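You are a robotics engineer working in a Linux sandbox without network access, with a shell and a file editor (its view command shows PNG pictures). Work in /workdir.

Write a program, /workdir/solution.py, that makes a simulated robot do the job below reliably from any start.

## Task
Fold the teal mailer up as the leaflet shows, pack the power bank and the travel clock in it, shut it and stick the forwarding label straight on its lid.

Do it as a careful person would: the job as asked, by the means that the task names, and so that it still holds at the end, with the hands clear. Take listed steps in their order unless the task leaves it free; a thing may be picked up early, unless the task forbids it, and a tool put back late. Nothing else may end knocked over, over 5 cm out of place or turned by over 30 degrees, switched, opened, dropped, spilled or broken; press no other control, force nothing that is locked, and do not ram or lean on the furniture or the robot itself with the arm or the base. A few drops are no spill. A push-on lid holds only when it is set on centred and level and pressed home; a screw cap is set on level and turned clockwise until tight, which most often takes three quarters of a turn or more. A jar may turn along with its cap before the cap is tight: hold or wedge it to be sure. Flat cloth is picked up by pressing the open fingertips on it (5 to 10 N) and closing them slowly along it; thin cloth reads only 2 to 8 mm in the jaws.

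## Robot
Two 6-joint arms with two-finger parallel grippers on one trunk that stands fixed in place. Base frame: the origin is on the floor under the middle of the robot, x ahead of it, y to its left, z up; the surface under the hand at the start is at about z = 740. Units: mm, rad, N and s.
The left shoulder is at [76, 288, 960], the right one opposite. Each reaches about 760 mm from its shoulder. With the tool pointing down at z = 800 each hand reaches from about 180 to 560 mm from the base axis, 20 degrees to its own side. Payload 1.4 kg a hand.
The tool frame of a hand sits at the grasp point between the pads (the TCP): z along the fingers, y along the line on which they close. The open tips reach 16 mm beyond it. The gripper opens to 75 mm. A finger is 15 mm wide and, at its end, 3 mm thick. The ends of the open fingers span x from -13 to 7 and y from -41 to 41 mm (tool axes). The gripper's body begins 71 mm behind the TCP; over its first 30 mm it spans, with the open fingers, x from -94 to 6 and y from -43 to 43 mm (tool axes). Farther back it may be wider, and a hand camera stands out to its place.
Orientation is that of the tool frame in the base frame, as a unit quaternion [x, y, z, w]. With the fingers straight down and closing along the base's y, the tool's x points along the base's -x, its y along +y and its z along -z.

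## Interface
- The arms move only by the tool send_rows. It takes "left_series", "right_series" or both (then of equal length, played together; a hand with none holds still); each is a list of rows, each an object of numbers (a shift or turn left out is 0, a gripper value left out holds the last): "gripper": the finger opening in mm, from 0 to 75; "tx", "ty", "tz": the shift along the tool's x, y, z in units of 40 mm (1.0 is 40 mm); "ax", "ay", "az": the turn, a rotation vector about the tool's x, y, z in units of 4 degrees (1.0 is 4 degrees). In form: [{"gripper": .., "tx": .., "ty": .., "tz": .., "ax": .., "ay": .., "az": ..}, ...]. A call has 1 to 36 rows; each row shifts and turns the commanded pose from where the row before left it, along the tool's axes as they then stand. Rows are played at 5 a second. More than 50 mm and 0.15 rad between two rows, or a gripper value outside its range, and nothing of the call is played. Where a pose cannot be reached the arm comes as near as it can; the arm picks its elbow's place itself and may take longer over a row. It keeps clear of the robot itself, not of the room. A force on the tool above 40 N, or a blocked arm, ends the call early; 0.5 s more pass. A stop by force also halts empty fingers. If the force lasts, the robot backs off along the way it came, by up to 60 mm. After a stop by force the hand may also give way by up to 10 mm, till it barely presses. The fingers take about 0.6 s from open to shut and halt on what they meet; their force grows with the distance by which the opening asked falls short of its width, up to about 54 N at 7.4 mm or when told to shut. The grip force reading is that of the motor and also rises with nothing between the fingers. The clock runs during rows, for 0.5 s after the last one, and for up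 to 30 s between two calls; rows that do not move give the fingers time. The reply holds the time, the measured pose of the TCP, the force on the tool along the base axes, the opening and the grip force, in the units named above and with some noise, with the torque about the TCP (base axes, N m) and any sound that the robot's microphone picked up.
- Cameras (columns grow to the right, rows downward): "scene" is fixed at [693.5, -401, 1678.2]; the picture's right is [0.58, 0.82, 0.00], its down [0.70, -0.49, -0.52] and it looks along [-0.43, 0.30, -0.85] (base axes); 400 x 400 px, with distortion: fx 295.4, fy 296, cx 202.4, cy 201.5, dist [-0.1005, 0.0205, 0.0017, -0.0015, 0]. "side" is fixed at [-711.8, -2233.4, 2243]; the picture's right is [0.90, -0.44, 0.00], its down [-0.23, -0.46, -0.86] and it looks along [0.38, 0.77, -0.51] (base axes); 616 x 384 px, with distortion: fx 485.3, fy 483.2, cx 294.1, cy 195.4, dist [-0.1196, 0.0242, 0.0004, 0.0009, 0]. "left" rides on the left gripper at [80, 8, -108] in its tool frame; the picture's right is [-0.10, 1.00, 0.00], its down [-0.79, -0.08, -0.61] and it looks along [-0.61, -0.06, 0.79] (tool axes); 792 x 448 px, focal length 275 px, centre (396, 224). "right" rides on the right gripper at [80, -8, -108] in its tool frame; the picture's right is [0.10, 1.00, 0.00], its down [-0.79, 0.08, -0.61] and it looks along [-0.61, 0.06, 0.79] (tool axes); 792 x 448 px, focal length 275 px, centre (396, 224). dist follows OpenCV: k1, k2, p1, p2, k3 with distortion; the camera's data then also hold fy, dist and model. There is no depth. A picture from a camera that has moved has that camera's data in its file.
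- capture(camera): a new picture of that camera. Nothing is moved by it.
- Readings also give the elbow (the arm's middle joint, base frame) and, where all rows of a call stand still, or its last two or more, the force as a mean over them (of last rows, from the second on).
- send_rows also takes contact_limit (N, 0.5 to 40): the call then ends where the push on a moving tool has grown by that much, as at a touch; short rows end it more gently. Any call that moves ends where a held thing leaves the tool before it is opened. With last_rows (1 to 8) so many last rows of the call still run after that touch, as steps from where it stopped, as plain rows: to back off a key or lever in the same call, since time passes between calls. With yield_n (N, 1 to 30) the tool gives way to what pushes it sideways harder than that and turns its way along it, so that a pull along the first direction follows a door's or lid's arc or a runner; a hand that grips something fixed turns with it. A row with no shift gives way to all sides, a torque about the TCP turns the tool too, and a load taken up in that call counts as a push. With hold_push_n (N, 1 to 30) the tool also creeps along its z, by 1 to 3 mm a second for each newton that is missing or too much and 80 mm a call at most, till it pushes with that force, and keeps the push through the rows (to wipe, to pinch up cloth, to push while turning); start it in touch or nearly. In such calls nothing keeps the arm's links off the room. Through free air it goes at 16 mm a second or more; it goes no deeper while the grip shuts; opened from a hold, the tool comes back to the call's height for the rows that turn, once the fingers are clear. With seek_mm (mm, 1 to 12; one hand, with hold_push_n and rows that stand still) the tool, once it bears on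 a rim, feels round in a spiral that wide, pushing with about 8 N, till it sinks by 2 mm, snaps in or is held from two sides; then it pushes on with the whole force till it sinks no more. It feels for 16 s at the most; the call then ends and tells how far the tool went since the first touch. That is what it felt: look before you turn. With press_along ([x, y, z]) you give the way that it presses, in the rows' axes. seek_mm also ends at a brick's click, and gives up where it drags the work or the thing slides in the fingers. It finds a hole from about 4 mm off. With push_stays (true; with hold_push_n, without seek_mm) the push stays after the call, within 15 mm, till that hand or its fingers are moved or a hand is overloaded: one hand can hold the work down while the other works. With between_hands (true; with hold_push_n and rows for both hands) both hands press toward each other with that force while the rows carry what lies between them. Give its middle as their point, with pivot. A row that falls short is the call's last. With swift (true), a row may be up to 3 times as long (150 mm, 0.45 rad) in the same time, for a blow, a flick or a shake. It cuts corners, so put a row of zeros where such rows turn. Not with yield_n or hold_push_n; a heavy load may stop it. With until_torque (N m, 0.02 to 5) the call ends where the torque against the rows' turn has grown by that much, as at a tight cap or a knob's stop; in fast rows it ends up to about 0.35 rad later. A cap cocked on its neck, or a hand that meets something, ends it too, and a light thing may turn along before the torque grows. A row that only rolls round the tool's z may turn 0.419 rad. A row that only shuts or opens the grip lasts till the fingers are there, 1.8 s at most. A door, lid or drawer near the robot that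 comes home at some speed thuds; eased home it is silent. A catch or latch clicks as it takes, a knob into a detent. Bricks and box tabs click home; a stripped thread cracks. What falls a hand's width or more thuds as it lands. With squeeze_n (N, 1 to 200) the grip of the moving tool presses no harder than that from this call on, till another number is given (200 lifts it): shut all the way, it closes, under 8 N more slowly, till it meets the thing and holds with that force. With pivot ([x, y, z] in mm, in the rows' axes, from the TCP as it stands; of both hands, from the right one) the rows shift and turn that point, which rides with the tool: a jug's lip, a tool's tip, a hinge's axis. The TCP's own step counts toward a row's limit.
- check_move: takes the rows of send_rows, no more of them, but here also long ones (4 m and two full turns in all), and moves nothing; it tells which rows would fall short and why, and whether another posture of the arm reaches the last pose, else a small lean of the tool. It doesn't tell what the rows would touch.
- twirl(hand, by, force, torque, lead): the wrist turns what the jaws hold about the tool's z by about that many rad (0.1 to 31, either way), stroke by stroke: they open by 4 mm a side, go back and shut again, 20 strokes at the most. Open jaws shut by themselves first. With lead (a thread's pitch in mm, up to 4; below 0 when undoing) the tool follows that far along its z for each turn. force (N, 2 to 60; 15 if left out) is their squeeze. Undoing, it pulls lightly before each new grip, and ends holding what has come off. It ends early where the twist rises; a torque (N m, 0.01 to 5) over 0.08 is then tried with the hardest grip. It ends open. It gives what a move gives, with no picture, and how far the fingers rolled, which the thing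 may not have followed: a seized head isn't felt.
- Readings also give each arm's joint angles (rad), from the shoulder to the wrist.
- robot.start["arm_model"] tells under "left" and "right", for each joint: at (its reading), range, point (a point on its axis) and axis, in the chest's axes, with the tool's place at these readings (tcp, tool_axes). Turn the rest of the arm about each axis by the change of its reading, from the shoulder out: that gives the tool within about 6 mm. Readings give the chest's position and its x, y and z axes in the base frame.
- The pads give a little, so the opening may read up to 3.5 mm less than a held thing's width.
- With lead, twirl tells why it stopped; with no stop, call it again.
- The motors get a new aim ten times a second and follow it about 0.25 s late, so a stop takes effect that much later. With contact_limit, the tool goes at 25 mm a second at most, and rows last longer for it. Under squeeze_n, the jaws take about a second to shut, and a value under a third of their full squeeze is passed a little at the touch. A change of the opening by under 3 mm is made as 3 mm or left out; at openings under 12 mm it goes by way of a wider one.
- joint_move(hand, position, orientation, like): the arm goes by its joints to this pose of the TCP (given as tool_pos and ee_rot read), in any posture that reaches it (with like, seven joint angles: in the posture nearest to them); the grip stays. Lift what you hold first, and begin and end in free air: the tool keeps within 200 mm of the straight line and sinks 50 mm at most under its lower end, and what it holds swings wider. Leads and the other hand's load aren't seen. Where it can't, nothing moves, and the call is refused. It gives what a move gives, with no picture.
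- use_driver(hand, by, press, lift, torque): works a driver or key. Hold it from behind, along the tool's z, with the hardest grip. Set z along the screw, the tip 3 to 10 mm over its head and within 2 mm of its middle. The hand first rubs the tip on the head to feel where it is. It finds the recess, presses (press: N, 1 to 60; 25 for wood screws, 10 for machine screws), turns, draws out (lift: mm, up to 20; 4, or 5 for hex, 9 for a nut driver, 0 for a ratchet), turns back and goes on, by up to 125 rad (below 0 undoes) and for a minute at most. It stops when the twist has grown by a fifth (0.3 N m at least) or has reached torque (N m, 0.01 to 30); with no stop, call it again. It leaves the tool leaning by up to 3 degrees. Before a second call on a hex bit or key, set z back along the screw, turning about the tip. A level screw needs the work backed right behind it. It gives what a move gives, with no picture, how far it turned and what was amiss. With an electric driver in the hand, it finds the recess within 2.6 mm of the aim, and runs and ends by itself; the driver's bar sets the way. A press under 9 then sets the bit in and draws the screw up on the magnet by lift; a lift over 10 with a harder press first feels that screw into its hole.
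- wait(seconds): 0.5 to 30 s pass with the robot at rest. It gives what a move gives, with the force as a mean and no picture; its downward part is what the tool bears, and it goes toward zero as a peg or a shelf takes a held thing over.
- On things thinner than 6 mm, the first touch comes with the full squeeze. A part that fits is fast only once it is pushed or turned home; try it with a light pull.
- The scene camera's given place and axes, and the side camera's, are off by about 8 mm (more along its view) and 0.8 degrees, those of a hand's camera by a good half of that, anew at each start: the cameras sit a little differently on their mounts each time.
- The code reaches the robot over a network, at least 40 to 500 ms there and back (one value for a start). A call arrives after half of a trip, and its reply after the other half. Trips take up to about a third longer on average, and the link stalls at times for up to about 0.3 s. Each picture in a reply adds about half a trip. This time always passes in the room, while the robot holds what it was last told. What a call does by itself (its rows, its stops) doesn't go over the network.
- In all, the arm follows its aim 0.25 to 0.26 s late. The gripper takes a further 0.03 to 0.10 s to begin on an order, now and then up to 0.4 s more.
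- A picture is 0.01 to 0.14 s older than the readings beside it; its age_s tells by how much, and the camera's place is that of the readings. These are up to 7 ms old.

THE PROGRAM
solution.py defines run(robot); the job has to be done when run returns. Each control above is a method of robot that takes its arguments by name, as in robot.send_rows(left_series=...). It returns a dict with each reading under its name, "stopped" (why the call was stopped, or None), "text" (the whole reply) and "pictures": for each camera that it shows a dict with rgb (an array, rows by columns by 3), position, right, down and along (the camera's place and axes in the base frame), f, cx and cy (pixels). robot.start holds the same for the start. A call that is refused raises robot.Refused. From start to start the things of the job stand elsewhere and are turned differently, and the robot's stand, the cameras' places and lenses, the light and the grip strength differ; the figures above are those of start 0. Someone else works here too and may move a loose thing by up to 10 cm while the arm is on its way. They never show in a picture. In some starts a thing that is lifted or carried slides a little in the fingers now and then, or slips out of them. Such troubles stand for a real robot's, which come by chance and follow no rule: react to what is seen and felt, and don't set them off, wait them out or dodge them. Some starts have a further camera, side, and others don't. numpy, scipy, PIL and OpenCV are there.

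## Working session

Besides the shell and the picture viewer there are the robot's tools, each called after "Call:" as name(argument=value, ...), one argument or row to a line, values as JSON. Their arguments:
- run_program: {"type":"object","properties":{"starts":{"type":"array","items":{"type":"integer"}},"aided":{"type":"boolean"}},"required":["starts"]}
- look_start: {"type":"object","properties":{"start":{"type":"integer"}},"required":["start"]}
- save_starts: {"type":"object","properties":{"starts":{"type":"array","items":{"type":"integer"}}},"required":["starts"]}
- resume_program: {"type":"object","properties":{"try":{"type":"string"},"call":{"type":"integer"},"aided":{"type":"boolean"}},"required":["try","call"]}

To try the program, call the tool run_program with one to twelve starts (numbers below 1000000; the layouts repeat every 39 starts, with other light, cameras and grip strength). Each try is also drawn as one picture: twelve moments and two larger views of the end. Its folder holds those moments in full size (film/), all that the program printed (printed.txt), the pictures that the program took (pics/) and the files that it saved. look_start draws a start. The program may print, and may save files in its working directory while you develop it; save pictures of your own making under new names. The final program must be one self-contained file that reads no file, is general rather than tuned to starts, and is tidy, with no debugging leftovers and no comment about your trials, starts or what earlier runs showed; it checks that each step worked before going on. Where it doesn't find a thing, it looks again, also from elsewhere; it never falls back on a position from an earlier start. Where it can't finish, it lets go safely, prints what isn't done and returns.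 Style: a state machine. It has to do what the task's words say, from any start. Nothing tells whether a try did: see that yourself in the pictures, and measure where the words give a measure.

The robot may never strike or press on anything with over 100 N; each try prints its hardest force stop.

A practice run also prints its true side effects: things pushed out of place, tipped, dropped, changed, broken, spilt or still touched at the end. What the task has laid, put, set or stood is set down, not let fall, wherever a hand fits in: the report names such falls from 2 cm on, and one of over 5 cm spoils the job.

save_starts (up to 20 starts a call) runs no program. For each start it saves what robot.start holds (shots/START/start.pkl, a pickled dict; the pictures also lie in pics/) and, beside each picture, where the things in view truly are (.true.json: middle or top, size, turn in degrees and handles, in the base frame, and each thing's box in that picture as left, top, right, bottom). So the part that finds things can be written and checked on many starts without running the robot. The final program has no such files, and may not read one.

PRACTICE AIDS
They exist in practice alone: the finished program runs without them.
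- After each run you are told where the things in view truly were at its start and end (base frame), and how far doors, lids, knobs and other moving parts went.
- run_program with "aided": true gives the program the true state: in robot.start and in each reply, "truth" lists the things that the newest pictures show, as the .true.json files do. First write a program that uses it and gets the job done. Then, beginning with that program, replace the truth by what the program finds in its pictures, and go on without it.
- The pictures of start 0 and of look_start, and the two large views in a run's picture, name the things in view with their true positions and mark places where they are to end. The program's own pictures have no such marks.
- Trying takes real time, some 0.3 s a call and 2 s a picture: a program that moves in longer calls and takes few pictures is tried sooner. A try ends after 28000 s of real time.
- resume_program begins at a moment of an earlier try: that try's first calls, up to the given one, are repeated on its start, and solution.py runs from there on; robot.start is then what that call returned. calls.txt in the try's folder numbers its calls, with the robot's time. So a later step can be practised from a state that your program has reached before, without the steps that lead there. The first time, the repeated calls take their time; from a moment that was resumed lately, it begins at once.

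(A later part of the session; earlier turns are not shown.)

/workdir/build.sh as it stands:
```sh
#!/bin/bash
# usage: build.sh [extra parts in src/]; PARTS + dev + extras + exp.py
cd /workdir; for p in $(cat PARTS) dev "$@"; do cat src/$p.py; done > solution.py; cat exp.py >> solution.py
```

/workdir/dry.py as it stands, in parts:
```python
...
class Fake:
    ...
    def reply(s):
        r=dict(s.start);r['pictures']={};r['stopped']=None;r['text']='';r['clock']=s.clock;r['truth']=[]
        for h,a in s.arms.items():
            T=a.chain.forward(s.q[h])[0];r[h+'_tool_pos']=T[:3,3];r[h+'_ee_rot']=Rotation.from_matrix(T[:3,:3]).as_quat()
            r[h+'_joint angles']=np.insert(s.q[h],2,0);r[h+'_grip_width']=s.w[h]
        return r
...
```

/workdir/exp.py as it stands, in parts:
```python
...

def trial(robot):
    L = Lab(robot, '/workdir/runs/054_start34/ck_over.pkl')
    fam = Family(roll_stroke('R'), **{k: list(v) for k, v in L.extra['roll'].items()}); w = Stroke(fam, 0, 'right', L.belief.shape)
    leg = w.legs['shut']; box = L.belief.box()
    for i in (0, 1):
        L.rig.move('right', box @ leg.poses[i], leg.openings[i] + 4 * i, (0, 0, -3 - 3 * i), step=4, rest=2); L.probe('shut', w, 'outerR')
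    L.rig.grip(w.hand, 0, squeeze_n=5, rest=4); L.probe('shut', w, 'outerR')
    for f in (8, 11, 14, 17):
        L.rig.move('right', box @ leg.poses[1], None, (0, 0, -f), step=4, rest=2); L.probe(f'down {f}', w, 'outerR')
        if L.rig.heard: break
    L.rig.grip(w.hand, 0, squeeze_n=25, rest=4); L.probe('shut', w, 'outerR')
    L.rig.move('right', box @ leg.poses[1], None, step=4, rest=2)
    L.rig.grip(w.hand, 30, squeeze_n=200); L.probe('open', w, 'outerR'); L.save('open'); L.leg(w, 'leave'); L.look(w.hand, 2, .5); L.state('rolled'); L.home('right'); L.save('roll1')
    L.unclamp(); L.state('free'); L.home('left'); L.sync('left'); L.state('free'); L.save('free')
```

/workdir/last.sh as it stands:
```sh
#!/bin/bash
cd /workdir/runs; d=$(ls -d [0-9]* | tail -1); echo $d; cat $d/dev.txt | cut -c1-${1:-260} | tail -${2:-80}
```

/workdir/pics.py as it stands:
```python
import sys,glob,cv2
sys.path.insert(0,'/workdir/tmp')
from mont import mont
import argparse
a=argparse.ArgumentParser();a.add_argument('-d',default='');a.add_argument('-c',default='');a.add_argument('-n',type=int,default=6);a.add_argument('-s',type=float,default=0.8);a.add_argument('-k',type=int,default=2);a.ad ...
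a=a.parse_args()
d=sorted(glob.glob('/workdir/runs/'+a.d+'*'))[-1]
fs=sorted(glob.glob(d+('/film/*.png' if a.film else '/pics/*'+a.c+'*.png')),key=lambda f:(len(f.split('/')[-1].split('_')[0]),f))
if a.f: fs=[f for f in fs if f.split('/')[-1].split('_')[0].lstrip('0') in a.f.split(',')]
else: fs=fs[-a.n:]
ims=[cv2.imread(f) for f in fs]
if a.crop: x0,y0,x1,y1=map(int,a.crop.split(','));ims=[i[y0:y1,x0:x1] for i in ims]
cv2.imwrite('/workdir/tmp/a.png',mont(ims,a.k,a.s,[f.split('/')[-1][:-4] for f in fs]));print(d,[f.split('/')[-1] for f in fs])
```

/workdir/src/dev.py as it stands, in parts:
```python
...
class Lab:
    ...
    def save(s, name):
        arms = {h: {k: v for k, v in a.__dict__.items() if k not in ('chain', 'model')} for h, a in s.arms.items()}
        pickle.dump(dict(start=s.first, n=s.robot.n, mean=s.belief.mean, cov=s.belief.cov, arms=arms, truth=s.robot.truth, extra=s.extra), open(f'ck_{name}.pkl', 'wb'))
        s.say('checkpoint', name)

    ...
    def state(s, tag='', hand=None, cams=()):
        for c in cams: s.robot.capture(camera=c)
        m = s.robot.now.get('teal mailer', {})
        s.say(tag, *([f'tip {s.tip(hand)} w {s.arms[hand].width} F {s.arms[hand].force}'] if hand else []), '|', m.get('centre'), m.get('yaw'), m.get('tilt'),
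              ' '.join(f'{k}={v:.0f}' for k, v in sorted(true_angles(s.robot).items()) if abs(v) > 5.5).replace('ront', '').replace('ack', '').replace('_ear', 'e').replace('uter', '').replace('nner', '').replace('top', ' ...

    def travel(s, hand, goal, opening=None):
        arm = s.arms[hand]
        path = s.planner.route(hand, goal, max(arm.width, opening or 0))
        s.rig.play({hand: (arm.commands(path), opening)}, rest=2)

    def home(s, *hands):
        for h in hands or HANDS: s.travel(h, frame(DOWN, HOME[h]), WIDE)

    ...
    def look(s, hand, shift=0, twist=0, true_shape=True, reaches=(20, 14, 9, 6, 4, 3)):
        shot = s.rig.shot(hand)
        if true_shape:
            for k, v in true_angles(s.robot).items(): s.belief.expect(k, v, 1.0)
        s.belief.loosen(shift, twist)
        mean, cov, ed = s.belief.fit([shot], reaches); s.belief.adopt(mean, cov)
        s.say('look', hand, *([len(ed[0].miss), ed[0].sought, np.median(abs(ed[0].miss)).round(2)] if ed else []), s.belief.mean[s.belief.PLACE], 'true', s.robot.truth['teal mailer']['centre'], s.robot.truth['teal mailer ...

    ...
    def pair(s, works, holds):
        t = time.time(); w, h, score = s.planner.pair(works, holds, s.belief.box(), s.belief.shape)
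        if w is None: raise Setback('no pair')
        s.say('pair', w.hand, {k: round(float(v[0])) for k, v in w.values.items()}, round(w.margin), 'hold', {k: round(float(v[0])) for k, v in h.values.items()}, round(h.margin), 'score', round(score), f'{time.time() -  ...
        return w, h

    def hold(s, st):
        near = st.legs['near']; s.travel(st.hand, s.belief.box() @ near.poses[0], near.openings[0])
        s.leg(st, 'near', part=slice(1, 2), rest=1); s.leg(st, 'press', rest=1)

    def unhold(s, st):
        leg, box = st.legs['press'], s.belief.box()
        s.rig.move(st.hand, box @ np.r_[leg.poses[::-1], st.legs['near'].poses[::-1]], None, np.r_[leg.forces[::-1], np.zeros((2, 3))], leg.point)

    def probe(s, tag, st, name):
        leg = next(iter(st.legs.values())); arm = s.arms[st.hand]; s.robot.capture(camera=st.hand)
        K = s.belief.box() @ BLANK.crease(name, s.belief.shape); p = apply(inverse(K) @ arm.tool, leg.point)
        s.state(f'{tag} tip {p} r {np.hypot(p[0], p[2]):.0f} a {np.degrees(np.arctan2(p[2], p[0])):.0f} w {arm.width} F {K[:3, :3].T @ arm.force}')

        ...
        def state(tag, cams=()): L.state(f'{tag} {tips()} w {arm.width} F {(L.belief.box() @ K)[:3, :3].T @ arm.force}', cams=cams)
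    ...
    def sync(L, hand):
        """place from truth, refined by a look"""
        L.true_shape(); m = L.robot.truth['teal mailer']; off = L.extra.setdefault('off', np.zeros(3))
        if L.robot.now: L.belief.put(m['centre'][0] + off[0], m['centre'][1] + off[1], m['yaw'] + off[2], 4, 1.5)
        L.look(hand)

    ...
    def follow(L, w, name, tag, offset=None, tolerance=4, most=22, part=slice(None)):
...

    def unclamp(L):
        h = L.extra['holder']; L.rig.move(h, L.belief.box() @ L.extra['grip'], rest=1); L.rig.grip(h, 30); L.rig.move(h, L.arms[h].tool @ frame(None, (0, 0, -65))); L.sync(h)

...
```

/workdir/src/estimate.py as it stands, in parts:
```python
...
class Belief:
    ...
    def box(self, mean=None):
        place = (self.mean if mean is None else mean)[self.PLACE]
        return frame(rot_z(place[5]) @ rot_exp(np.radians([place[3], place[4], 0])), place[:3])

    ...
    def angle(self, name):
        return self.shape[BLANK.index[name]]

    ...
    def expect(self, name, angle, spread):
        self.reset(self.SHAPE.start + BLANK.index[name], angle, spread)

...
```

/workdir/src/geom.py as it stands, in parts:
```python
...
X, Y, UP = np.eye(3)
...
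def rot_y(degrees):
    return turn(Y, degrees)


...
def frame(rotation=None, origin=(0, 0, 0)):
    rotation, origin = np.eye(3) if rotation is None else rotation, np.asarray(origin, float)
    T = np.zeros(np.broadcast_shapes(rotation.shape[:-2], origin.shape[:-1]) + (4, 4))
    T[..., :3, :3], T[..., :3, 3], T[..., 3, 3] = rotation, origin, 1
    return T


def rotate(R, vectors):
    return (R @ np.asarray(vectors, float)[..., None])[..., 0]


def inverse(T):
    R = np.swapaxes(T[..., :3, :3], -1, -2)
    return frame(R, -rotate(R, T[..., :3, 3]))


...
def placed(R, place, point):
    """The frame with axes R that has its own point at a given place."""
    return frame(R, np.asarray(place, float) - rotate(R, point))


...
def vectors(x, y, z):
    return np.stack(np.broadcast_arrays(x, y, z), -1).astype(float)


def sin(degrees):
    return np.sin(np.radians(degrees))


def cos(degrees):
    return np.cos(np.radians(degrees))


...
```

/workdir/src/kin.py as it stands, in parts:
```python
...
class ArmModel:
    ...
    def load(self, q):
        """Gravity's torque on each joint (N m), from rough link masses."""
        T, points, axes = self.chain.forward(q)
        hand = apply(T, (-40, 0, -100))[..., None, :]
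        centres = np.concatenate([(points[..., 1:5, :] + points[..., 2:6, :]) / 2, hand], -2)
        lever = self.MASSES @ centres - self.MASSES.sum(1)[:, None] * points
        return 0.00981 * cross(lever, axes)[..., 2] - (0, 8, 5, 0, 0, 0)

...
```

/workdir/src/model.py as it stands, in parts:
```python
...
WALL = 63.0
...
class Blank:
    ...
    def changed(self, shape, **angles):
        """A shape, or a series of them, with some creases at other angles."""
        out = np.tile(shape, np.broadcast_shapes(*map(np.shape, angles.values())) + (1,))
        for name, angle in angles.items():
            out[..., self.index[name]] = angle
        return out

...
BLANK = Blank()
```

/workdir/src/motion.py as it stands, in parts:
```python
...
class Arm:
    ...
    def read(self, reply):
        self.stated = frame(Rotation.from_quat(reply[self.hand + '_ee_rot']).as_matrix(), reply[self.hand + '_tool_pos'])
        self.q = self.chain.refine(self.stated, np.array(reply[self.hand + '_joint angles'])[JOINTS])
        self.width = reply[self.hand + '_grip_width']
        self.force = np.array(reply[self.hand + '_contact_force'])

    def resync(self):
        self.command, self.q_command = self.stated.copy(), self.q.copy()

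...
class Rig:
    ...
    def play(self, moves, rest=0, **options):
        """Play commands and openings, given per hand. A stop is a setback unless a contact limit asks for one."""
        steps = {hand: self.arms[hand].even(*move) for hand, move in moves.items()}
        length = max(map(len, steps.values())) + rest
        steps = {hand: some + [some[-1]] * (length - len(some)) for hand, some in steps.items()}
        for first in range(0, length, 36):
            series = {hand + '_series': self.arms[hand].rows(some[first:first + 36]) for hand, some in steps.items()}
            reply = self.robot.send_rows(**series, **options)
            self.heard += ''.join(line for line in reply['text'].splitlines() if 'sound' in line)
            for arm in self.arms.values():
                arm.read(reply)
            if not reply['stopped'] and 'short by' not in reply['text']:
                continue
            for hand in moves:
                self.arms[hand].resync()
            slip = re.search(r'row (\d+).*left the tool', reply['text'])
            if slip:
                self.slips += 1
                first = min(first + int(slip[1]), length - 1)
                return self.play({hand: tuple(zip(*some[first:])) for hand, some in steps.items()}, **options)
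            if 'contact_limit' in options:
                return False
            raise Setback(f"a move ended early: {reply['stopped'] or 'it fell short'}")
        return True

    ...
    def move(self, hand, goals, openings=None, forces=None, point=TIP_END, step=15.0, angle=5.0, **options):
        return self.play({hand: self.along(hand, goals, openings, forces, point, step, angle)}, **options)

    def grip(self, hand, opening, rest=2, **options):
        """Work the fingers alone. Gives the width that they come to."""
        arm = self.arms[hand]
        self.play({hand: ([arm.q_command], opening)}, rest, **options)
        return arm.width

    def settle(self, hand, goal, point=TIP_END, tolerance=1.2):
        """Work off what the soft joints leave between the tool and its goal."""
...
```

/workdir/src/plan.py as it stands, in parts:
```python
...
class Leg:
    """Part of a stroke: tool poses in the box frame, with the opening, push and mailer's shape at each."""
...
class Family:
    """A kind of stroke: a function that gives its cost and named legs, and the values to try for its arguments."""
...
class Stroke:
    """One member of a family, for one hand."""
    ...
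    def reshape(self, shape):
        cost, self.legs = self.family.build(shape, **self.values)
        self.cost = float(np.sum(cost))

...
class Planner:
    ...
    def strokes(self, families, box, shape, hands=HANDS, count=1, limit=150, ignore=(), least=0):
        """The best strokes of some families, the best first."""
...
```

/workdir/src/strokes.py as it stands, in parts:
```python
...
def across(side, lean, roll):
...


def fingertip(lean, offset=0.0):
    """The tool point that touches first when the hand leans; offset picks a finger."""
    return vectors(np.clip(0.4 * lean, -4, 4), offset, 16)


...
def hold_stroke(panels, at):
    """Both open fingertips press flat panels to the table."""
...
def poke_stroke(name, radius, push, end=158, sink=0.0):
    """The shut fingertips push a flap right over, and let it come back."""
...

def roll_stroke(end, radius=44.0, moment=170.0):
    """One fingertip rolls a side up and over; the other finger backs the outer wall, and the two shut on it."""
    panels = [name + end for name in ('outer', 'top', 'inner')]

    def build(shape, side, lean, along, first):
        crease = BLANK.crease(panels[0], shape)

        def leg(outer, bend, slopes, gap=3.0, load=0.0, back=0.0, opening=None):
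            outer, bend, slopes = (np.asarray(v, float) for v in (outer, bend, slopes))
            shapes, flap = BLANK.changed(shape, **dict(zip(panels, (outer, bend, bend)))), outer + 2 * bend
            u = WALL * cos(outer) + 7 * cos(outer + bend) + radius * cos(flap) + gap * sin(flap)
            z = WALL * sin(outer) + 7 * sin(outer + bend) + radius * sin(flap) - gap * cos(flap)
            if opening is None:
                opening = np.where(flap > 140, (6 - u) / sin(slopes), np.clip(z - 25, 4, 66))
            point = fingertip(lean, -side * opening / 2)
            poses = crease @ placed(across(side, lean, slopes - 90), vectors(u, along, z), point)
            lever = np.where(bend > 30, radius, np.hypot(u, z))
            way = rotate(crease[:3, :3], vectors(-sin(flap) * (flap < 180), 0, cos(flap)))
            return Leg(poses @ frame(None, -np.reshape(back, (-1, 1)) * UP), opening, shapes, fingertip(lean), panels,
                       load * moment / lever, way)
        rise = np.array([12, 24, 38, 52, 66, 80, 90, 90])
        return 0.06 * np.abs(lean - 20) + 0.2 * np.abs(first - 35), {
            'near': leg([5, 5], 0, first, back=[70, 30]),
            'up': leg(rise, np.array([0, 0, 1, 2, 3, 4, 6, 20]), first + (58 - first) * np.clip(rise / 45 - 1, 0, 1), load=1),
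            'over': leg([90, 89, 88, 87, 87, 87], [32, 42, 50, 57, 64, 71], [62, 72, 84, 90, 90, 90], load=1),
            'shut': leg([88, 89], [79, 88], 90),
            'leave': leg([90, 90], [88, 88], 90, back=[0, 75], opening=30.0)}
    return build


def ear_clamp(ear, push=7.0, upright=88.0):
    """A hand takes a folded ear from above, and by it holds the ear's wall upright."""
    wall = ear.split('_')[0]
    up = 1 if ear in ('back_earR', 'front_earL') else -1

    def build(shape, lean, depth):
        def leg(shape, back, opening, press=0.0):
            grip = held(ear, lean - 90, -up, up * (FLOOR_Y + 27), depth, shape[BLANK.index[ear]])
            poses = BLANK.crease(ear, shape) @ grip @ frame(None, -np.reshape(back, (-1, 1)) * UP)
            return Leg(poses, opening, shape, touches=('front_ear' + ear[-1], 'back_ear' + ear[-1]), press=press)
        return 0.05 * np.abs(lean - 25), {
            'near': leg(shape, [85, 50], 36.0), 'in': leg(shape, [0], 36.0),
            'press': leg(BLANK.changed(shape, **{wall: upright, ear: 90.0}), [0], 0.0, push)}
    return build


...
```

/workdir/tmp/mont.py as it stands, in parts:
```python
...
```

View /workdir/tmp/a.png

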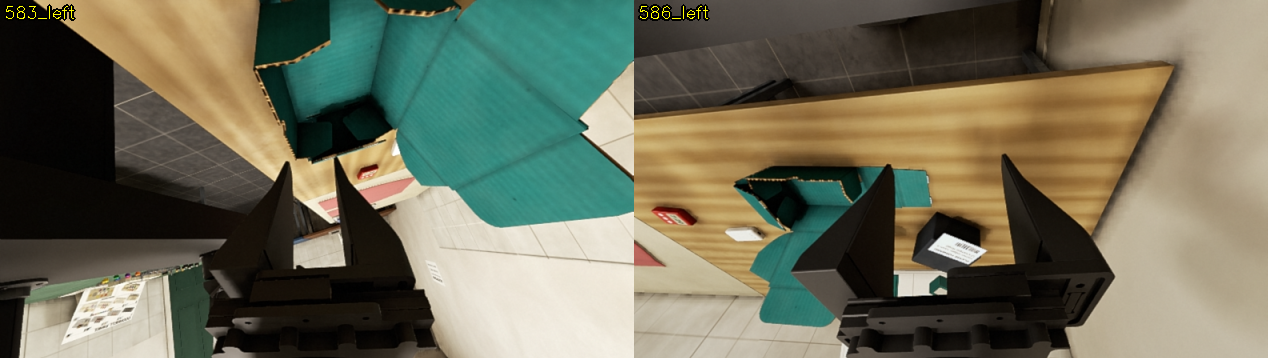

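```bash
cd /workdir
python3 - <<'E'
s=open('src/motion.py').read()
old=s[s.index("            for hand in moves:\n                self.arms[hand].resync()"):s.index("            if 'contact_limit' in options")]
new='''            left = {hand: ([arm.q_command], None) for hand, arm in self.arms.items()}
            for arm in self.arms.values():
                arm.resync()
            slip = re.search(r'row (\\d+).*left the tool', reply['text'])
            if slip:
                self.slips += 1
                first = min(first + int(slip[1]), length - 1)
                left.update({hand: tuple(zip(*some[first:])) for hand, some in steps.items()})
                return self.play(left, **options)
'''
s=s.replace(old,new);open('src/motion.py','w').write(s)
s=open('src/strokes.py').read()
old=s[s.index("def roll_stroke"):s.index("def ear_clamp")]
new='''def roll_stroke(end, moment=160.0):
    """One fingertip rolls a side up and over; the other finger backs the outer wall, and the two shut on it."""
    panels = [name + end for name in ('outer', 'top', 'inner')]

    def build(shape, side, lean, along, first):
        crease = BLANK.crease(panels[0], shape)

        def leg(outer, top, inner, radius, slopes, load=0.0, drag=0.0, back=0.0, opening=None):
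            outer, top, inner, radius, slopes = (np.asarray(v, float) for v in (outer, top, inner, radius, slopes))
            shapes, flap = BLANK.changed(shape, **dict(zip(panels, (outer, top, inner)))), outer + top + inner
            u = WALL * cos(outer) + 7 * cos(outer + top) + radius * cos(flap) + 3 * sin(flap)
            z = WALL * sin(outer) + 7 * sin(outer + top) + radius * sin(flap) - 3 * cos(flap)
            if opening is None:
                opening = np.where(flap > 140, (6 - u) / sin(slopes), np.clip(z - 25, 4, 50))
            point = fingertip(lean, -side * opening / 2)
            poses = crease @ placed(across(side, lean, slopes - 90), vectors(u, along, z), point)
            lever = np.where(top > 25, radius + 7 * (inner < 20), np.hypot(u, z))
            way = vectors(-sin(flap) * (flap < 180), 0, cos(flap)) + drag * vectors(cos(flap), 0, sin(flap))
            return Leg(poses @ frame(None, -np.reshape(back, (-1, 1)) * UP), opening, shapes, fingertip(lean), panels,
                       load * moment / lever, rotate(crease[:3, :3], way))
        rise = np.array([12, 24, 38, 52, 66, 80, 90, 90])
        return 0.06 * np.abs(lean - 20) + 0.2 * np.abs(first - 35), {
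            'near': leg([5, 5], 0, 0, 44, first, back=[70, 30]),
            'up': leg(rise, [0, 0, 2, 4, 6, 7, 8, 30], [0, 0, 2, 4, 6, 6, 6, 8], [44, 44, 44, 40, 34, 27, 22, 20],
                      first + (58 - first) * np.clip(rise / 45 - 1, 0, 1), load=1),
            'over': leg(90, [50, 70, 88, 90], [10, 12, 16, 32], 20, [58, 60, 62, 66], load=1),
            'down': leg(90, 90, [48, 62, 74], [25, 33, 42], [74, 84, 90], load=1, drag=1),
            'shut': leg(90, 90, [88], 48, 90),
            'leave': leg([90, 90], 90, 88, 48, 90, back=[0, 75], opening=30.0)}
    return build


'''
s=s.replace(old,new);open('src/strokes.py','w').write(s)
s=open('src/dev.py').read()
s=s.replace("    def unclamp(L):",'''    def upright(L, deg, press=7):
        K = BLANK.crease('front', L.belief.shape); d = deg - L.belief.angle('front')
        L.extra['grip'] = K @ frame(rot_y(-d)) @ inverse(K) @ L.extra['grip']; L.belief.expect('front', deg, 1)
        L.rig.move(L.extra['holder'], L.belief.box() @ L.extra['grip'], forces=-press * UP, angle=3, rest=2); L.state('upright', L.extra['holder'], ['scene'])

    def unclamp(L):''');open('src/dev.py','w').write(s)
e=open('exp.py').read()
e=e[:e.index('def trial')]+'''def trial(robot):
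    L = Lab(robot, '/workdir/runs/053_start34/ck_up.pkl')
    fam = Family(roll_stroke('R'), **{k: list(v) for k, v in L.extra['roll'].items()}); w = Stroke(fam, 0, 'right', L.belief.shape)
    L.upright(90)
    offset = L.follow(w, 'up', 'outerR', part=slice(4, 8))
    offset = L.follow(w, 'over', 'outerR', offset); L.save('over')
    for i in range(3): L.rig.move('right', L.belief.box() @ w.legs['down'].poses[i], w.legs['down'].openings[i], rotate(L.belief.box()[:3, :3], w.legs['down'].forces[i]), w.legs['down'].point, step=5, rest=1); L.probe('down', w, 'outerR')
    L.leg(w, 'shut', step=4, rest=2); L.probe('shut', w, 'outerR')
    L.rig.grip(w.hand, 0, squeeze_n=20, rest=4); L.probe('shut', w, 'outerR')
    L.rig.grip(w.hand, 30, squeeze_n=200); L.probe('open', w, 'outerR'); L.save('open'); L.leg(w, 'leave'); L.look(w.hand, 2, .5); L.state('rolled'); L.home('right'); L.save('roll1')
    L.unclamp(); L.state('free'); L.home('left'); L.sync('left'); L.state('free'); L.save('free')
'''
open('exp.py','w').write(e)
E
./build.sh; python3 dry.py 34
```

```text
dry done, clock 50
```

Call:
resume_program(
  try="053_start34",
  call=469,
  aided=true,
)

```text
start 34: the program ran to its end; ended at 929 s after 48 calls; force stops 0; side effects: none; picture: runs/056_start34/film.png
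truly, at the start (base frame, mm): teal mailer middle [417.0, -26.0, 741.0], turned -120.0 degrees; power bank middle [588.0, -297.0, 748.0], turned -177.0 degrees; teal mailer inside top [420.0, -28.0, 743.0], turned -120.0 degrees; travel clock middle [507.0, -442.0, 749.0], turned -10.0 degrees; forwarding label middle [557.0, 295.0, 815.0], turned -127.0 degrees; teal mailer right inner wall middle [323.0, -190.0, 741.0], turned to 0.0 degrees (shut 90.0, open 0.0); teal mailer right wall top middle [340.0, -161.0, 741.0], turned to -0.0 degrees (shut 90.0, open 0.0); teal mailer right outer wall middle [357.0, -130.0, 741.0], turned to -0.0 degrees (shut 90.0, open 0.0); teal mailer right front ear middle [287.0, -78.0, 741.0], turned to -0.0 degrees (shut 90.0, open 0.0); teal mailer front wall middle [341.0, 17.0, 741.0], turned to 0.0 degrees (shut 90.0, open 0.0); teal mailer right back ear middle [437.0, -165.0, 741.0], turned to -0.0 degrees (shut 90.0, open 0.0); teal mailer left front ear middle [396.0, 112.0, 741.0], turned to -0.0 degrees (shut 90.0, open 0.0); teal mailer left outer wall middle [477.0, 78.0, 741.0], turned to -0.0 degrees (shut 90.0, open 0.0); teal mailer back wall middle [493.0, -70.0, 741.0], turned to -0.0 degrees (shut 90.0, open 0.0); teal mailer right lid wing middle [519.0, -200.0, 741.0], turned to 0.0 degrees (shut 90.0, open 0.0); teal mailer left wall top middle [494.0, 108.0, 741.0], turned to -0.0 degrees (shut 90.0, open 0.0)
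truly, at the end (base frame, mm): teal mailer middle [429.0, 31.0, 741.0], turned -95.0 degrees; power bank middle [588.0, -297.0, 748.0], turned -177.0 degrees; teal mailer inside top [433.0, 31.0, 743.0], turned -95.0 degrees; travel clock middle [507.0, -442.0, 749.0], turned -10.0 degrees; forwarding label middle [557.0, 295.0, 815.0], turned -127.0 degrees; teal mailer left inner wall middle [446.0, 219.0, 743.0], turned to 0.0 degrees (shut 90.0, open 0.0); teal mailer left front ear middle [400.0, 120.0, 775.0], turned to 87.7 degrees (shut 90.0, open 0.0); teal mailer left wall top middle [443.0, 185.0, 742.0], turned to 0.2 degrees (shut 90.0, open 0.0); teal mailer right wall top middle [418.0, -95.0, 795.0], turned to 40.9 degrees (shut 90.0, open 0.0); teal mailer left outer wall middle [440.0, 151.0, 742.0], turned to 0.5 degrees (shut 90.0, open 0.0); teal mailer right inner wall middle [420.0, -66.0, 808.0], turned to 67.2 degrees (shut 90.0, open 0.0); teal mailer left lid wing middle [519.0, 124.0, 857.0], turned to 0.3 degrees (shut 90.0, open 0.0); teal mailer right front ear middle [385.0, -50.0, 776.0], turned to 89.5 degrees (shut 90.0, open 0.0); teal mailer left back ear middle [476.0, 118.0, 776.0], turned to 76.8 degrees (shut 90.0, open 0.0); teal mailer right outer wall middle [420.0, -76.0, 766.0], turned to 51.8 degrees (shut 90.0, open 0.0); teal mailer front wall middle [368.0, 37.0, 772.0], turned to 80.1 degrees (shut 90.0, open 0.0)
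truly, parts that move: teal mailer right inner wall turns from 90 (shut) to 0 (open) degrees: 0 at the start, 0 to 116.8 on the way, 67.2 at the end; teal mailer right wall top turns from 90 (shut) to 0 (open) degrees: -0 at the start, -0 to 72.7 on the way, 40.9 at the end; teal mailer right outer wall turns from 90 (shut) to 0 (open) degrees: -0 at the start, -0 to 90.5 on the way, 51.8 at the end; teal mailer right front ear turns from 90 (shut) to 0 (open) degrees: -0 at the start, -0 to 93.4 on the way, 89.5 at the end; teal mailer front wall turns from 90 (shut) to 0 (open) degrees: 0 at the start, 0 to 90.6 on the way, 80.1 at the end; teal mailer right back ear turns from 90 (shut) to 0 (open) degrees: -0 at the start, -0 to 98.3 on the way, 86.7 at the end; teal mailer left front ear turns from 90 (shut) to 0 (open) degrees: -0 at the start, -0 to 87.8 on the way, 87.7 at the end; teal mailer left outer wall turns from 90 (shut) to 0 (open) degrees: -0 at the start, -0 to 0.8 on the way, 0.5 at the end
```

```bash
cd /workdir; ./last.sh 250 | tail -32
```

```text
056_start34
471 upright tip [-35.3 -55.5  37.2] w 2.6 F [-4.1  0.7  8. ] | [428.0, 30.0, 742.0] -94.0 0 b=78 beL=77 beR=92 f=90 feL=88 feR=93 iR=6 oR=64 tR=7
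474 up e [2.5 1.4 0.2] o [ 4.1  4.4 -0.1] tip [53.2 -1.4 79.2] r 95 a 56 w 49.8 F [ 1.  -5.1  0.8] | [428.0, 30.0, 741.0] -94.0 0 b=78 beL=77 beR=92 f=90 feL=88 feR=93 oR=69
476 up e [ 2.6 -1.3 -0.9] o [ 6.2  3.4 -0.8] tip [30.2  1.3 82. ] r 87 a 70 w 49.9 F [ 1.1  1.1 -2.7] | [428.0, 30.0, 741.0] -94.0 0 b=78 beL=77 beR=92 f=90 feL=88 feR=93 oR=82
478 up e [ 1.1 -1.6 -2.5] o [ 7.2  2.1 -2.9] tip [16.7  1.6 81.3] r 83 a 78 w 49.9 F [ 2.3 -3.5  1.3] | [428.0, 30.0, 741.0] -94.0 0 b=78 beL=77 beR=92 f=90 feL=88 feR=93 oR=90
480 up e [0.8 2.  2.7] o [ 7.8  3.7 -0.7] tip [ 6.9 -2.  70.7] r 71 a 84 w 49.8 F [ 4.1 -2.3  4.6] | [428.0, 30.0, 741.0] -94.0 0 b=78 beL=77 beR=92 f=90 feL=88 feR=93 iR=12 oR=90 tR=25
484 over e [-5.3  2.   3.5] o [-4.4  8.9 10.3] tip [-2.3 -2.  68.1] r 68 a 92 w 31.7 F [ 3.5 -2.3  1.1] | [428.0, 30.0, 741.0] -94.0 0 b=78 beL=77 beR=93 f=90 feL=88 feR=93 iR=8 oR=90 tR=44
488 over e [-1.7  1.3  0.3] o [-11.3  11.7  14.9] tip [-8.2 -1.3 61.7] r 62 a 98 w 36.6 F [ 3.4 -2.8  0.5] | [428.0, 31.0, 741.0] -94.0 0 b=79 beL=77 beR=97 f=90 feL=88 feR=93 iR=7 oR=90 tR=68
490 over e [ 1.2 -0.2  0.9] o [-10.3  11.5  15.6] tip [-11.8   0.2  51.6] r 53 a 103 w 36.8 F [ 5.7 -4.4  6. ] | [429.0, 31.0, 741.0] -94.0 0 b=79 beL=77 beR=98 f=90 feL=88 feR=93 iR=30 oR=90 tR=72
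493 over e [ 0.9 -1.4  2.1] o [-6.9  9.9 12.1] tip [-10.7   1.4  45.8] r 47 a 103 w 33.9 F [ 1.8 -3.5  6.6] | [429.0, 31.0, 741.0] -94.0 0 b=79 beL=77 beR=96 f=90 feL=88 feR=93 iR=55 oR=90 tR=69
493 checkpoint over
495 down tip [-14.8  -6.5  27.4] r 31 a 118 w 33.1 F [ 2.1 -1.4  3.4] | [428.0, 31.0, 741.0] -94.0 0 b=80 beL=77 beR=89 f=90 feL=88 feR=93 iR=81 oR=88 tR=65
497 down tip [-13.6  -6.9  20.9] r 25 a 123 w 30.2 F [ 3.4 -2.8  1.8] | [428.0, 31.0, 741.0] -94.0 0 b=80 beL=77 beR=89 f=90 feL=88 feR=93 iR=90 oR=89 tR=64
499 down tip [-12.6  -6.4  15. ] r 20 a 130 w 28.6 F [ 1.4 -1.6  2.9] | [428.0, 31.0, 741.0] -94.0 0 b=80 beL=77 beR=89 f=90 feL=88 feR=92 iR=97 oR=89 tR=62
   !! 500 stopped in row 4 (right hand): the held thing left the tool; the commanded pose is now the measured one
502 shut tip [-6.3 -5.6 13.8] r 15 a 114 w 16.2 F [-2.2 -0.3 -1.2] | [429.0, 31.0, 742.0] -94.0 0 b=81 beL=77 beR=90 f=90 feL=88 feR=90 iR=110 oR=90 tR=62
504 shut tip [-3.2 -5.1 13.6] r 14 a 103 w 8.6 F [-1.5 -1.1 -0.4] | [429.0, 31.0, 742.0] -94.0 0 b=82 beL=77 beR=90 f=90 feL=88 feR=90 iR=117 oR=90 tR=63
506 open tip [-4.3 -3.9 13.9] r 15 a 107 w 29.8 F [-2.9  1.4 -0.9] | [429.0, 31.0, 742.0] -94.0 0 b=82 beL=77 beR=89 f=90 feL=88 feR=90 iR=107 oR=89 tR=60
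506 checkpoint open
508 look right 210 345 0.53 [426.2  31.6 741.4   0.    0.  -94.7] true [428.0, 30.0, 742.0] -95.0
508 rolled | [428.0, 30.0, 742.0] -95.0 0 b=79 beL=77 beR=87 f=90 feL=88 feR=90 iR=67 oR=52 tR=41
509 checkpoint roll1
514 look left 157 273 0.35 [426.5  31.6 741.4   0.    0.  -94.9] true [429.0, 31.0, 741.0] -95.0
514 free | [429.0, 31.0, 741.0] -95.0 0 b=78 beL=77 f=80 feL=88 feR=90 iR=67
517 look left 313 447 0.22 [424.9  33.5 741.4   0.    0.  -95.1] true [429.0, 31.0, 741.0] -95.0
517 free | [429.0, 31.0, 741.0] -95.0 0 beL=77 f=80 feL=88 feR=90 iR=67 oR=52 tR=41
517 checkpoint free
```

```bash
cd /workdir
tail -3 runs/046_start34/dev.txt | cut -c1-200
python3 - <<'E'
e=open('exp.py').read()
e=e[:e.index('def trial')]+'''def trial(robot):
    L = Lab(robot, '/workdir/runs/046_start34/ck_front.pkl')
    L.home()
    flat = ('back', 'lid', 'floor', 'outerL', 'topL', 'innerL', 'outerR', 'topR', 'innerR', 'back_earL', 'back_earR')
    holds = [Family(hold_stroke(flat, at), x=(-20, 20), y=(-20, 20), facing=range(0, 360, 30), lean=(0, 20, 35)) for at in ((-160, 0), (160, 0), (0, 130))]
    w, h = L.pair([Family(poke_stroke('front', 44, 5.5, 168), up=(1, -1), along=(-35, 0, 35), lean=(0, 20, 35), twist=range(0, 360, 45), first=(-35, -20), last=(60, 75))], holds)
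    L.hold(h)
    near = w.legs['near']; L.travel(w.hand, L.belief.box() @ near.poses[0], 0); L.look(w.hand, 2, .5); w.reshape(L.belief.shape); near = w.legs['near']
    L.leg(w, 'near', part=slice(1, 2), rest=2); L.rig.settle(w.hand, L.belief.box() @ near.poses[1], near.point)
    L.leg(w, 'over', part=slice(0, 7), step=8); L.probe('over', w, 'front')
    L.leg(w, 'over', part=slice(7, 9), step=8, rest=2); L.probe('over', w, 'front')
    leg = w.legs['over']
    for f in (10, 15, 20, 26):
        L.rig.move(w.hand, L.belief.box() @ leg.poses[-1], None, -f * UP, leg.point, rest=3); L.probe(f'iron {f}', w, 'front')
    L.leg(w, 'back', step=6); L.leg(w, 'leave'); L.belief.expect('front', 84, 3); L.look(w.hand, 2, .5); L.state('poked'); L.unhold(h); L.home(); L.sync('left'); L.state('end'); L.save('ironed')
'''
open('exp.py','w').write(e)
E
./build.sh; python3 dry.py 34
```

```text
133 look right 196 214 0.17 [ 383.   -59.  -111.2] true [385.0, -59.0, 742.0] -111.0
133 folded | [385.0, -59.0, 742.0] -111.0 0 back_earL=1 back_earR=1 front=80 front_earL=-3 front_earR=-4 topL=1
134 checkpoint front
136 pair left {'up': -1, 'along': 0, 'lean': 35, 'twist': 315, 'first': -20, 'last': 75} 15 hold {'x': -20, 'y': 20, 'facing': 150, 'lean': 0} 17 score 12 5.1s
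dry done, clock 58
```

```bash
cd /workdir; python3 -c "
import pickle,numpy as np
np.set_printoptions(precision=1,suppress=True,linewidth=200)
for f in ('046_start34/ck_front','046_start34/ck_half','042_start34/ck_cal','047_start34/ck_back'):
    s=pickle.load(open('runs/'+f+'.pkl','rb'));print(f,len(s['mean']),s['mean'][60:])"
```

```text
046_start34/ck_front 83 [ 383.   -59.   741.4   -0.    -0.  -111.2    0.    80.9    0.2   -0.    -0.    -3.7    1.3   -0.     0.4    0.3    0.1   -3.8    1.     0.6    0.6    1.8    0.3]
046_start34/ck_half 83 [ 384.   -58.6  741.4   -0.    -0.  -111.2    0.    45.8    0.1   -0.    -0.     0.    -0.2   -0.    -0.1   -0.1   -0.1   17.9    0.6    0.5   -0.4   -0.1    0.1]
042_start34/ck_cal 83 [ 413.8  -24.3  741.4   -0.    -0.  -119.8    0.    -0.    -0.    -0.    -0.    -0.     0.     0.     0.     0.     0.    -0.     0.     0.     0.     0.     0. ]
047_start34/ck_back 83 [ 435.4   33.8  741.4    0.    -0.  -124.4    0.    77.    78.8    0.5   -0.    -5.4    4.2    1.4   -1.     2.4    1.6   -3.4   -1.5    0.2   -0.3    1.3    1.5]
```

Call:
resume_program(
  try="046_start34",
  call=134,
  aided=true,
)

```text
start 34: the program ran to its end; ended at 342 s after 31 calls; force stops 0; side effects: none; picture: runs/057_start34/film.png
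truly, at the start (base frame, mm): teal mailer middle [417.0, -26.0, 741.0], turned -120.0 degrees; power bank middle [588.0, -297.0, 748.0], turned -177.0 degrees; teal mailer inside top [420.0, -28.0, 743.0], turned -120.0 degrees; travel clock middle [507.0, -442.0, 749.0], turned -10.0 degrees; forwarding label middle [557.0, 295.0, 815.0], turned -127.0 degrees; teal mailer right inner wall middle [323.0, -190.0, 741.0], turned to 0.0 degrees (shut 90.0, open 0.0); teal mailer right wall top middle [340.0, -161.0, 741.0], turned to -0.0 degrees (shut 90.0, open 0.0); teal mailer right outer wall middle [357.0, -130.0, 741.0], turned to -0.0 degrees (shut 90.0, open 0.0); teal mailer right front ear middle [287.0, -78.0, 741.0], turned to -0.0 degrees (shut 90.0, open 0.0); teal mailer front wall middle [341.0, 17.0, 741.0], turned to 0.0 degrees (shut 90.0, open 0.0); teal mailer right back ear middle [437.0, -165.0, 741.0], turned to -0.0 degrees (shut 90.0, open 0.0); teal mailer left front ear middle [396.0, 112.0, 741.0], turned to -0.0 degrees (shut 90.0, open 0.0); teal mailer left outer wall middle [477.0, 78.0, 741.0], turned to -0.0 degrees (shut 90.0, open 0.0); teal mailer back wall middle [493.0, -70.0, 741.0], turned to -0.0 degrees (shut 90.0, open 0.0); teal mailer right lid wing middle [519.0, -200.0, 741.0], turned to 0.0 degrees (shut 90.0, open 0.0); teal mailer left wall top middle [494.0, 108.0, 741.0], turned to -0.0 degrees (shut 90.0, open 0.0)
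truly, at the end (base frame, mm): teal mailer middle [386.0, -59.0, 742.0], turned -111.0 degrees; power bank middle [588.0, -297.0, 748.0], turned -177.0 degrees; teal mailer inside top [389.0, -61.0, 743.0], turned -111.0 degrees; travel clock middle [507.0, -442.0, 749.0], turned -10.0 degrees; forwarding label middle [557.0, 295.0, 815.0], turned -127.0 degrees; teal mailer right inner wall middle [317.0, -236.0, 742.0], turned to 0.1 degrees (shut 90.0, open 0.0); teal mailer right wall top middle [330.0, -204.0, 742.0], turned to 0.5 degrees (shut 90.0, open 0.0); teal mailer right front ear middle [279.0, -136.0, 767.0], turned to -3.8 degrees (shut 90.0, open 0.0); teal mailer right outer wall middle [342.0, -171.0, 741.0], turned to -0.0 degrees (shut 90.0, open 0.0); teal mailer right back ear middle [427.0, -193.0, 742.0], turned to 1.2 degrees (shut 90.0, open 0.0); teal mailer left front ear middle [358.0, 69.0, 768.0], turned to -3.2 degrees (shut 90.0, open 0.0); teal mailer front wall middle [319.0, -34.0, 769.0], turned to 62.5 degrees (shut 90.0, open 0.0); teal mailer right lid wing middle [513.0, -216.0, 742.0], turned to 1.3 degrees (shut 90.0, open 0.0); teal mailer left inner wall middle [454.0, 117.0, 743.0], turned to 1.0 degrees (shut 90.0, open 0.0); teal mailer left wall top middle [441.0, 85.0, 742.0], turned to 1.0 degrees (shut 90.0, open 0.0); teal mailer back wall middle [468.0, -91.0, 741.0], turned to -0.0 degrees (shut 90.0, open 0.0)
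truly, parts that move: teal mailer right inner wall turns from 90 (shut) to 0 (open) degrees: 0 at the start, 0 to 0.1 on the way, 0.1 at the end; teal mailer right wall top turns from 90 (shut) to 0 (open) degrees: -0 at the start, -0 to 0.5 on the way, 0.5 at the end; teal mailer right outer wall turns from 90 (shut) to 0 (open) degrees: -0 at the start, -0 to 1.4 on the way, -0 at the end; teal mailer right front ear turns from 90 (shut) to 0 (open) degrees: -0 at the start, -10.1 to -0 on the way, -3.8 at the end; teal mailer front wall turns from 90 (shut) to 0 (open) degrees: 0 at the start, 0 to 142.5 on the way, 62.5 at the end; teal mailer right back ear turns from 90 (shut) to 0 (open) degrees: -0 at the start, -0 to 1.4 on the way, 1.2 at the end; teal mailer left front ear turns from 90 (shut) to 0 (open) degrees: -0 at the start, -10 to 55.6 on the way, -3.2 at the end; teal mailer left outer wall turns from 90 (shut) to 0 (open) degrees: -0 at the start, -7.4 to 0.8 on the way, 0.1 at the end
```

```bash
cd /workdir; ./last.sh 250 | tail -32
```

```text
057_start34
136 pair left {'up': -1, 'along': 0, 'lean': 35, 'twist': 315, 'first': -20, 'last': 75} 15 hold {'x': -20, 'y': 20, 'facing': 150, 'lean': 0} 17 score 12 6.4s
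141 look left 184 229 0.32 [ 383.7  -61.3  741.4   -0.    -0.  -111.4] true [385.0, -59.0, 742.0] -111.0
147 over tip [-37.4 -12.1  17.9] r 41 a 154 w 0.0 F [ 5.8 -1.   2. ] | [386.0, -59.0, 742.0] -111.0 0 f=80
149 over tip [-37.7 -11.8   6.1] r 38 a 171 w 0.0 F [ 7.7 -2.4  8.1] | [386.0, -59.0, 741.0] -111.0 0 f=80
151 iron 10 tip [-37.9 -11.1   6.6] r 38 a 170 w 0.0 F [ 3.9 -3.4  7.4] | [386.0, -59.0, 741.0] -111.0 0 f=80
153 iron 15 tip [-37.7 -12.    5.1] r 38 a 172 w 0.0 F [ 2.5 -2.  11.8] | [386.0, -59.0, 741.0] -111.0 0 f=80
155 iron 20 tip [-37.3 -12.4   4. ] r 38 a 174 w 0.0 F [ 1.3 -2.8 18.9] | [386.0, -59.0, 741.0] -111.0 0 f=80
157 iron 26 tip [-35.3 -12.7   1.9] r 35 a 177 w 0.0 F [ 2.3 -2.8 25.8] | [386.0, -59.0, 741.0] -111.0 0 f=80
160 look left 114 232 0.29 [ 382.8  -61.1  741.4   -0.    -0.  -111.2] true [386.0, -59.0, 742.0] -111.0
160 poked | [386.0, -59.0, 742.0] -111.0 0 f=62
165 look left 165 413 0.8 [ 394.4  -59.7  741.4   -0.    -0.  -115.3] true [386.0, -59.0, 742.0] -111.0
165 end | [386.0, -59.0, 742.0] -111.0 0 f=62
165 checkpoint ironed
```

```bash
cd /workdir; python3 pics.py -c left -n 9 -k 3 -s 0.6
```

```text
/workdir/runs/057_start34 ['174_left.png', '181_left.png', '183_left.png', '185_left.png', '187_left.png', '190_left.png', '192_left.png', '195_left.png', '201_left.png']
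```

View /workdir/tmp/a.png

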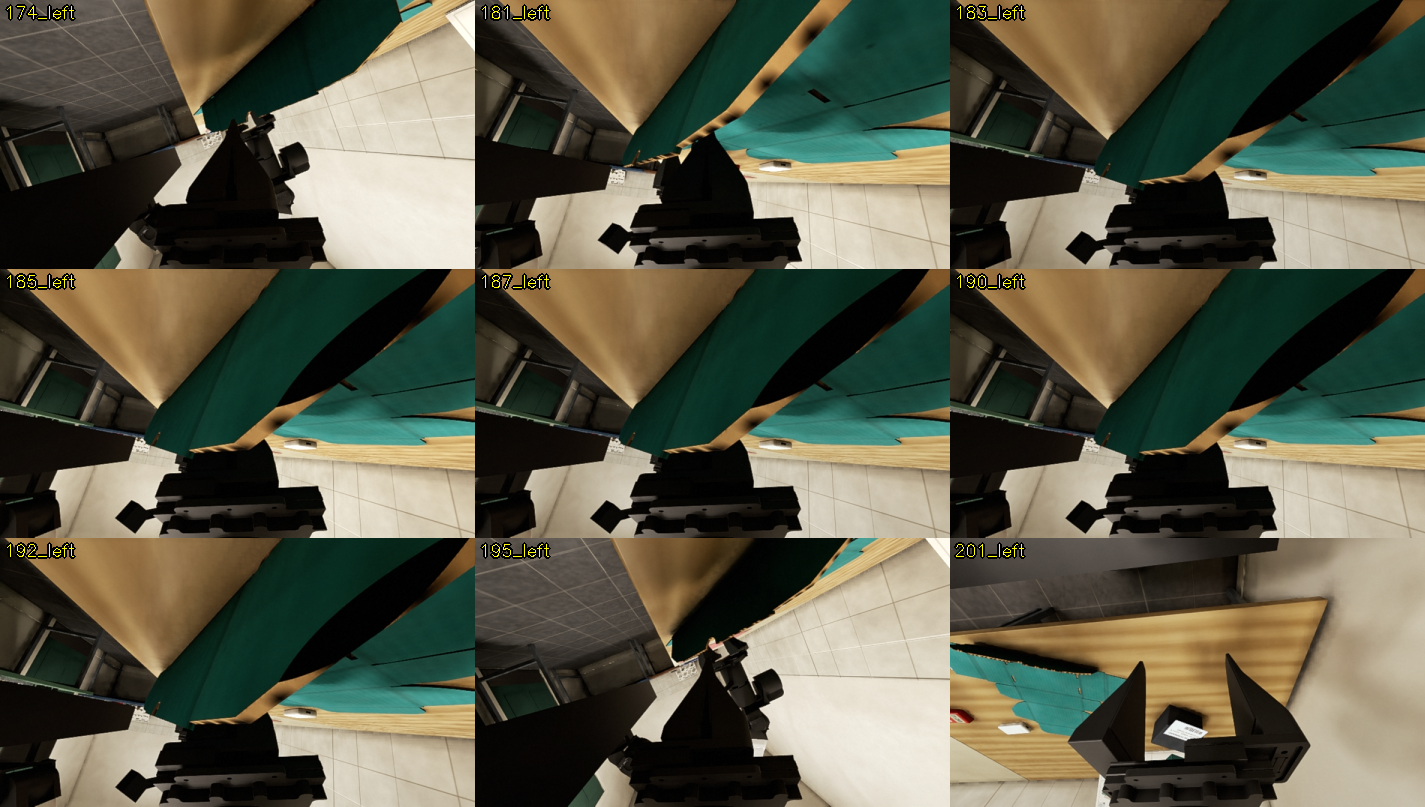

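```bash
cd /workdir; sed -i "s/poke_stroke('front', 44, 5.5, 168), up=(1, -1), along=(-35, 0, 35)/poke_stroke('front', 36, 6, 165), up=(1, -1), along=(-35, 35)/; s/L.leg(w, 'over', part=slice(0, 7), step=8); L.probe('over', w, 'front')/L.follow(w, 'over', 'front', part=slice(0, 7))/" exp.py; sed -i "s/leg = next(iter(st.legs.values())); arm = s.arms\[st.hand\]; s.robot.capture(camera=st.hand)/leg = next(iter(st.legs.values())); arm = s.arms[st.hand]; s.robot.capture(camera=s.extra.get('cam', st.hand))/" src/dev.py; sed -i "s/^    L.home()$/    L.home(); L.extra['cam'] = 'scene'/" exp.py; ./build.sh; python3 dry.py 34
```

```text
136 pair left {'up': -1, 'along': -35, 'lean': 20, 'twist': 315, 'first': -20, 'last': 75} 16 hold {'x': -20, 'y': 20, 'facing': 150, 'lean': 0} 17 score 11 8.1s
dry done, clock 69
```

Call:
resume_program(
  try="046_start34",
  call=134,
  aided=true,
)

```text
start 34: the program ran to its end; ended at 359 s after 49 calls; force stops 0; side effects: none; picture: runs/058_start34/film.png
truly, at the start (base frame, mm): teal mailer middle [417.0, -26.0, 741.0], turned -120.0 degrees; power bank middle [588.0, -297.0, 748.0], turned -177.0 degrees; teal mailer inside top [420.0, -28.0, 743.0], turned -120.0 degrees; travel clock middle [507.0, -442.0, 749.0], turned -10.0 degrees; forwarding label middle [557.0, 295.0, 815.0], turned -127.0 degrees; teal mailer right inner wall middle [323.0, -190.0, 741.0], turned to 0.0 degrees (shut 90.0, open 0.0); teal mailer right wall top middle [340.0, -161.0, 741.0], turned to -0.0 degrees (shut 90.0, open 0.0); teal mailer right outer wall middle [357.0, -130.0, 741.0], turned to -0.0 degrees (shut 90.0, open 0.0); teal mailer right front ear middle [287.0, -78.0, 741.0], turned to -0.0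 degrees (shut 90.0, open 0.0); teal mailer front wall middle [341.0, 17.0, 741.0], turned to 0.0 degrees (shut 90.0, open 0.0); teal mailer right back ear middle [437.0, -165.0, 741.0], turned to -0.0 degrees (shut 90.0, open 0.0); teal mailer left front ear middle [396.0, 112.0, 741.0], turned to -0.0 degrees (shut 90.0, open 0.0); teal mailer left outer wall middle [477.0, 78.0, 741.0], turned to -0.0 degrees (shut 90.0, open 0.0); teal mailer back wall middle [493.0, -70.0, 741.0], turned to -0.0 degrees (shut 90.0, open 0.0); teal mailer right lid wing middle [519.0, -200.0, 741.0], turned to 0.0 degrees (shut 90.0, open 0.0); teal mailer left wall top middle [494.0, 108.0, 741.0], turned to -0.0 degrees (shut 90.0, open 0.0)
truly, at the end (base frame, mm): teal mailer middle [387.0, -59.0, 741.0], turned -111.0 degrees; power bank middle [588.0, -297.0, 748.0], turned -177.0 degrees; teal mailer inside top [390.0, -61.0, 743.0], turned -111.0 degrees; travel clock middle [507.0, -442.0, 749.0], turned -10.0 degrees; forwarding label middle [557.0, 295.0, 815.0], turned -127.0 degrees; teal mailer right inner wall middle [317.0, -235.0, 742.0], turned to 0.1 degrees (shut 90.0, open 0.0); teal mailer right wall top middle [330.0, -203.0, 742.0], turned to 0.5 degrees (shut 90.0, open 0.0); teal mailer right front ear middle [286.0, -136.0, 772.0], turned to -22.4 degrees (shut 90.0, open 0.0); teal mailer right outer wall middle [343.0, -171.0, 741.0], turned to -0.0 degrees (shut 90.0, open 0.0); teal mailer right back ear middle [427.0, -193.0, 742.0], turned to 1.2 degrees (shut 90.0, open 0.0); teal mailer left front ear middle [366.0, 65.0, 772.0], turned to -20.7 degrees (shut 90.0, open 0.0); teal mailer front wall middle [334.0, -39.0, 773.0], turned to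 90.7 degrees (shut 90.0, open 0.0); teal mailer right lid wing middle [513.0, -216.0, 742.0], turned to 1.2 degrees (shut 90.0, open 0.0); teal mailer left inner wall middle [456.0, 117.0, 743.0], turned to 1.0 degrees (shut 90.0, open 0.0); teal mailer left wall top middle [443.0, 85.0, 742.0], turned to 0.9 degrees (shut 90.0, open 0.0); teal mailer back wall middle [469.0, -91.0, 742.0], turned to 0.0 degrees (shut 90.0, open 0.0)
truly, parts that move: teal mailer right inner wall turns from 90 (shut) to 0 (open) degrees: 0 at the start, 0 to 0.1 on the way, 0.1 at the end; teal mailer right wall top turns from 90 (shut) to 0 (open) degrees: -0 at the start, -0 to 0.5 on the way, 0.5 at the end; teal mailer right outer wall turns from 90 (shut) to 0 (open) degrees: -0 at the start, -0.1 to 0.4 on the way, -0 at the end; teal mailer right front ear turns from 90 (shut) to 0 (open) degrees: -0 at the start, -43.1 to -0 on the way, -22.4 at the end; teal mailer front wall turns from 90 (shut) to 0 (open) degrees: 0 at the start, 0 to 152.9 on the way, 90.7 at the end; teal mailer right back ear turns from 90 (shut) to 0 (open) degrees: -0 at the start, -0 to 1.3 on the way, 1.2 at the end; teal mailer left front ear turns from 90 (shut) to 0 (open) degrees: -0 at the start, -43.5 to -0 on the way, -20.7 at the end; teal mailer left outer wall turns from 90 (shut) to 0 (open) degrees: -0 at the start, -0 to 0.4 on the way, 0 at the end
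```

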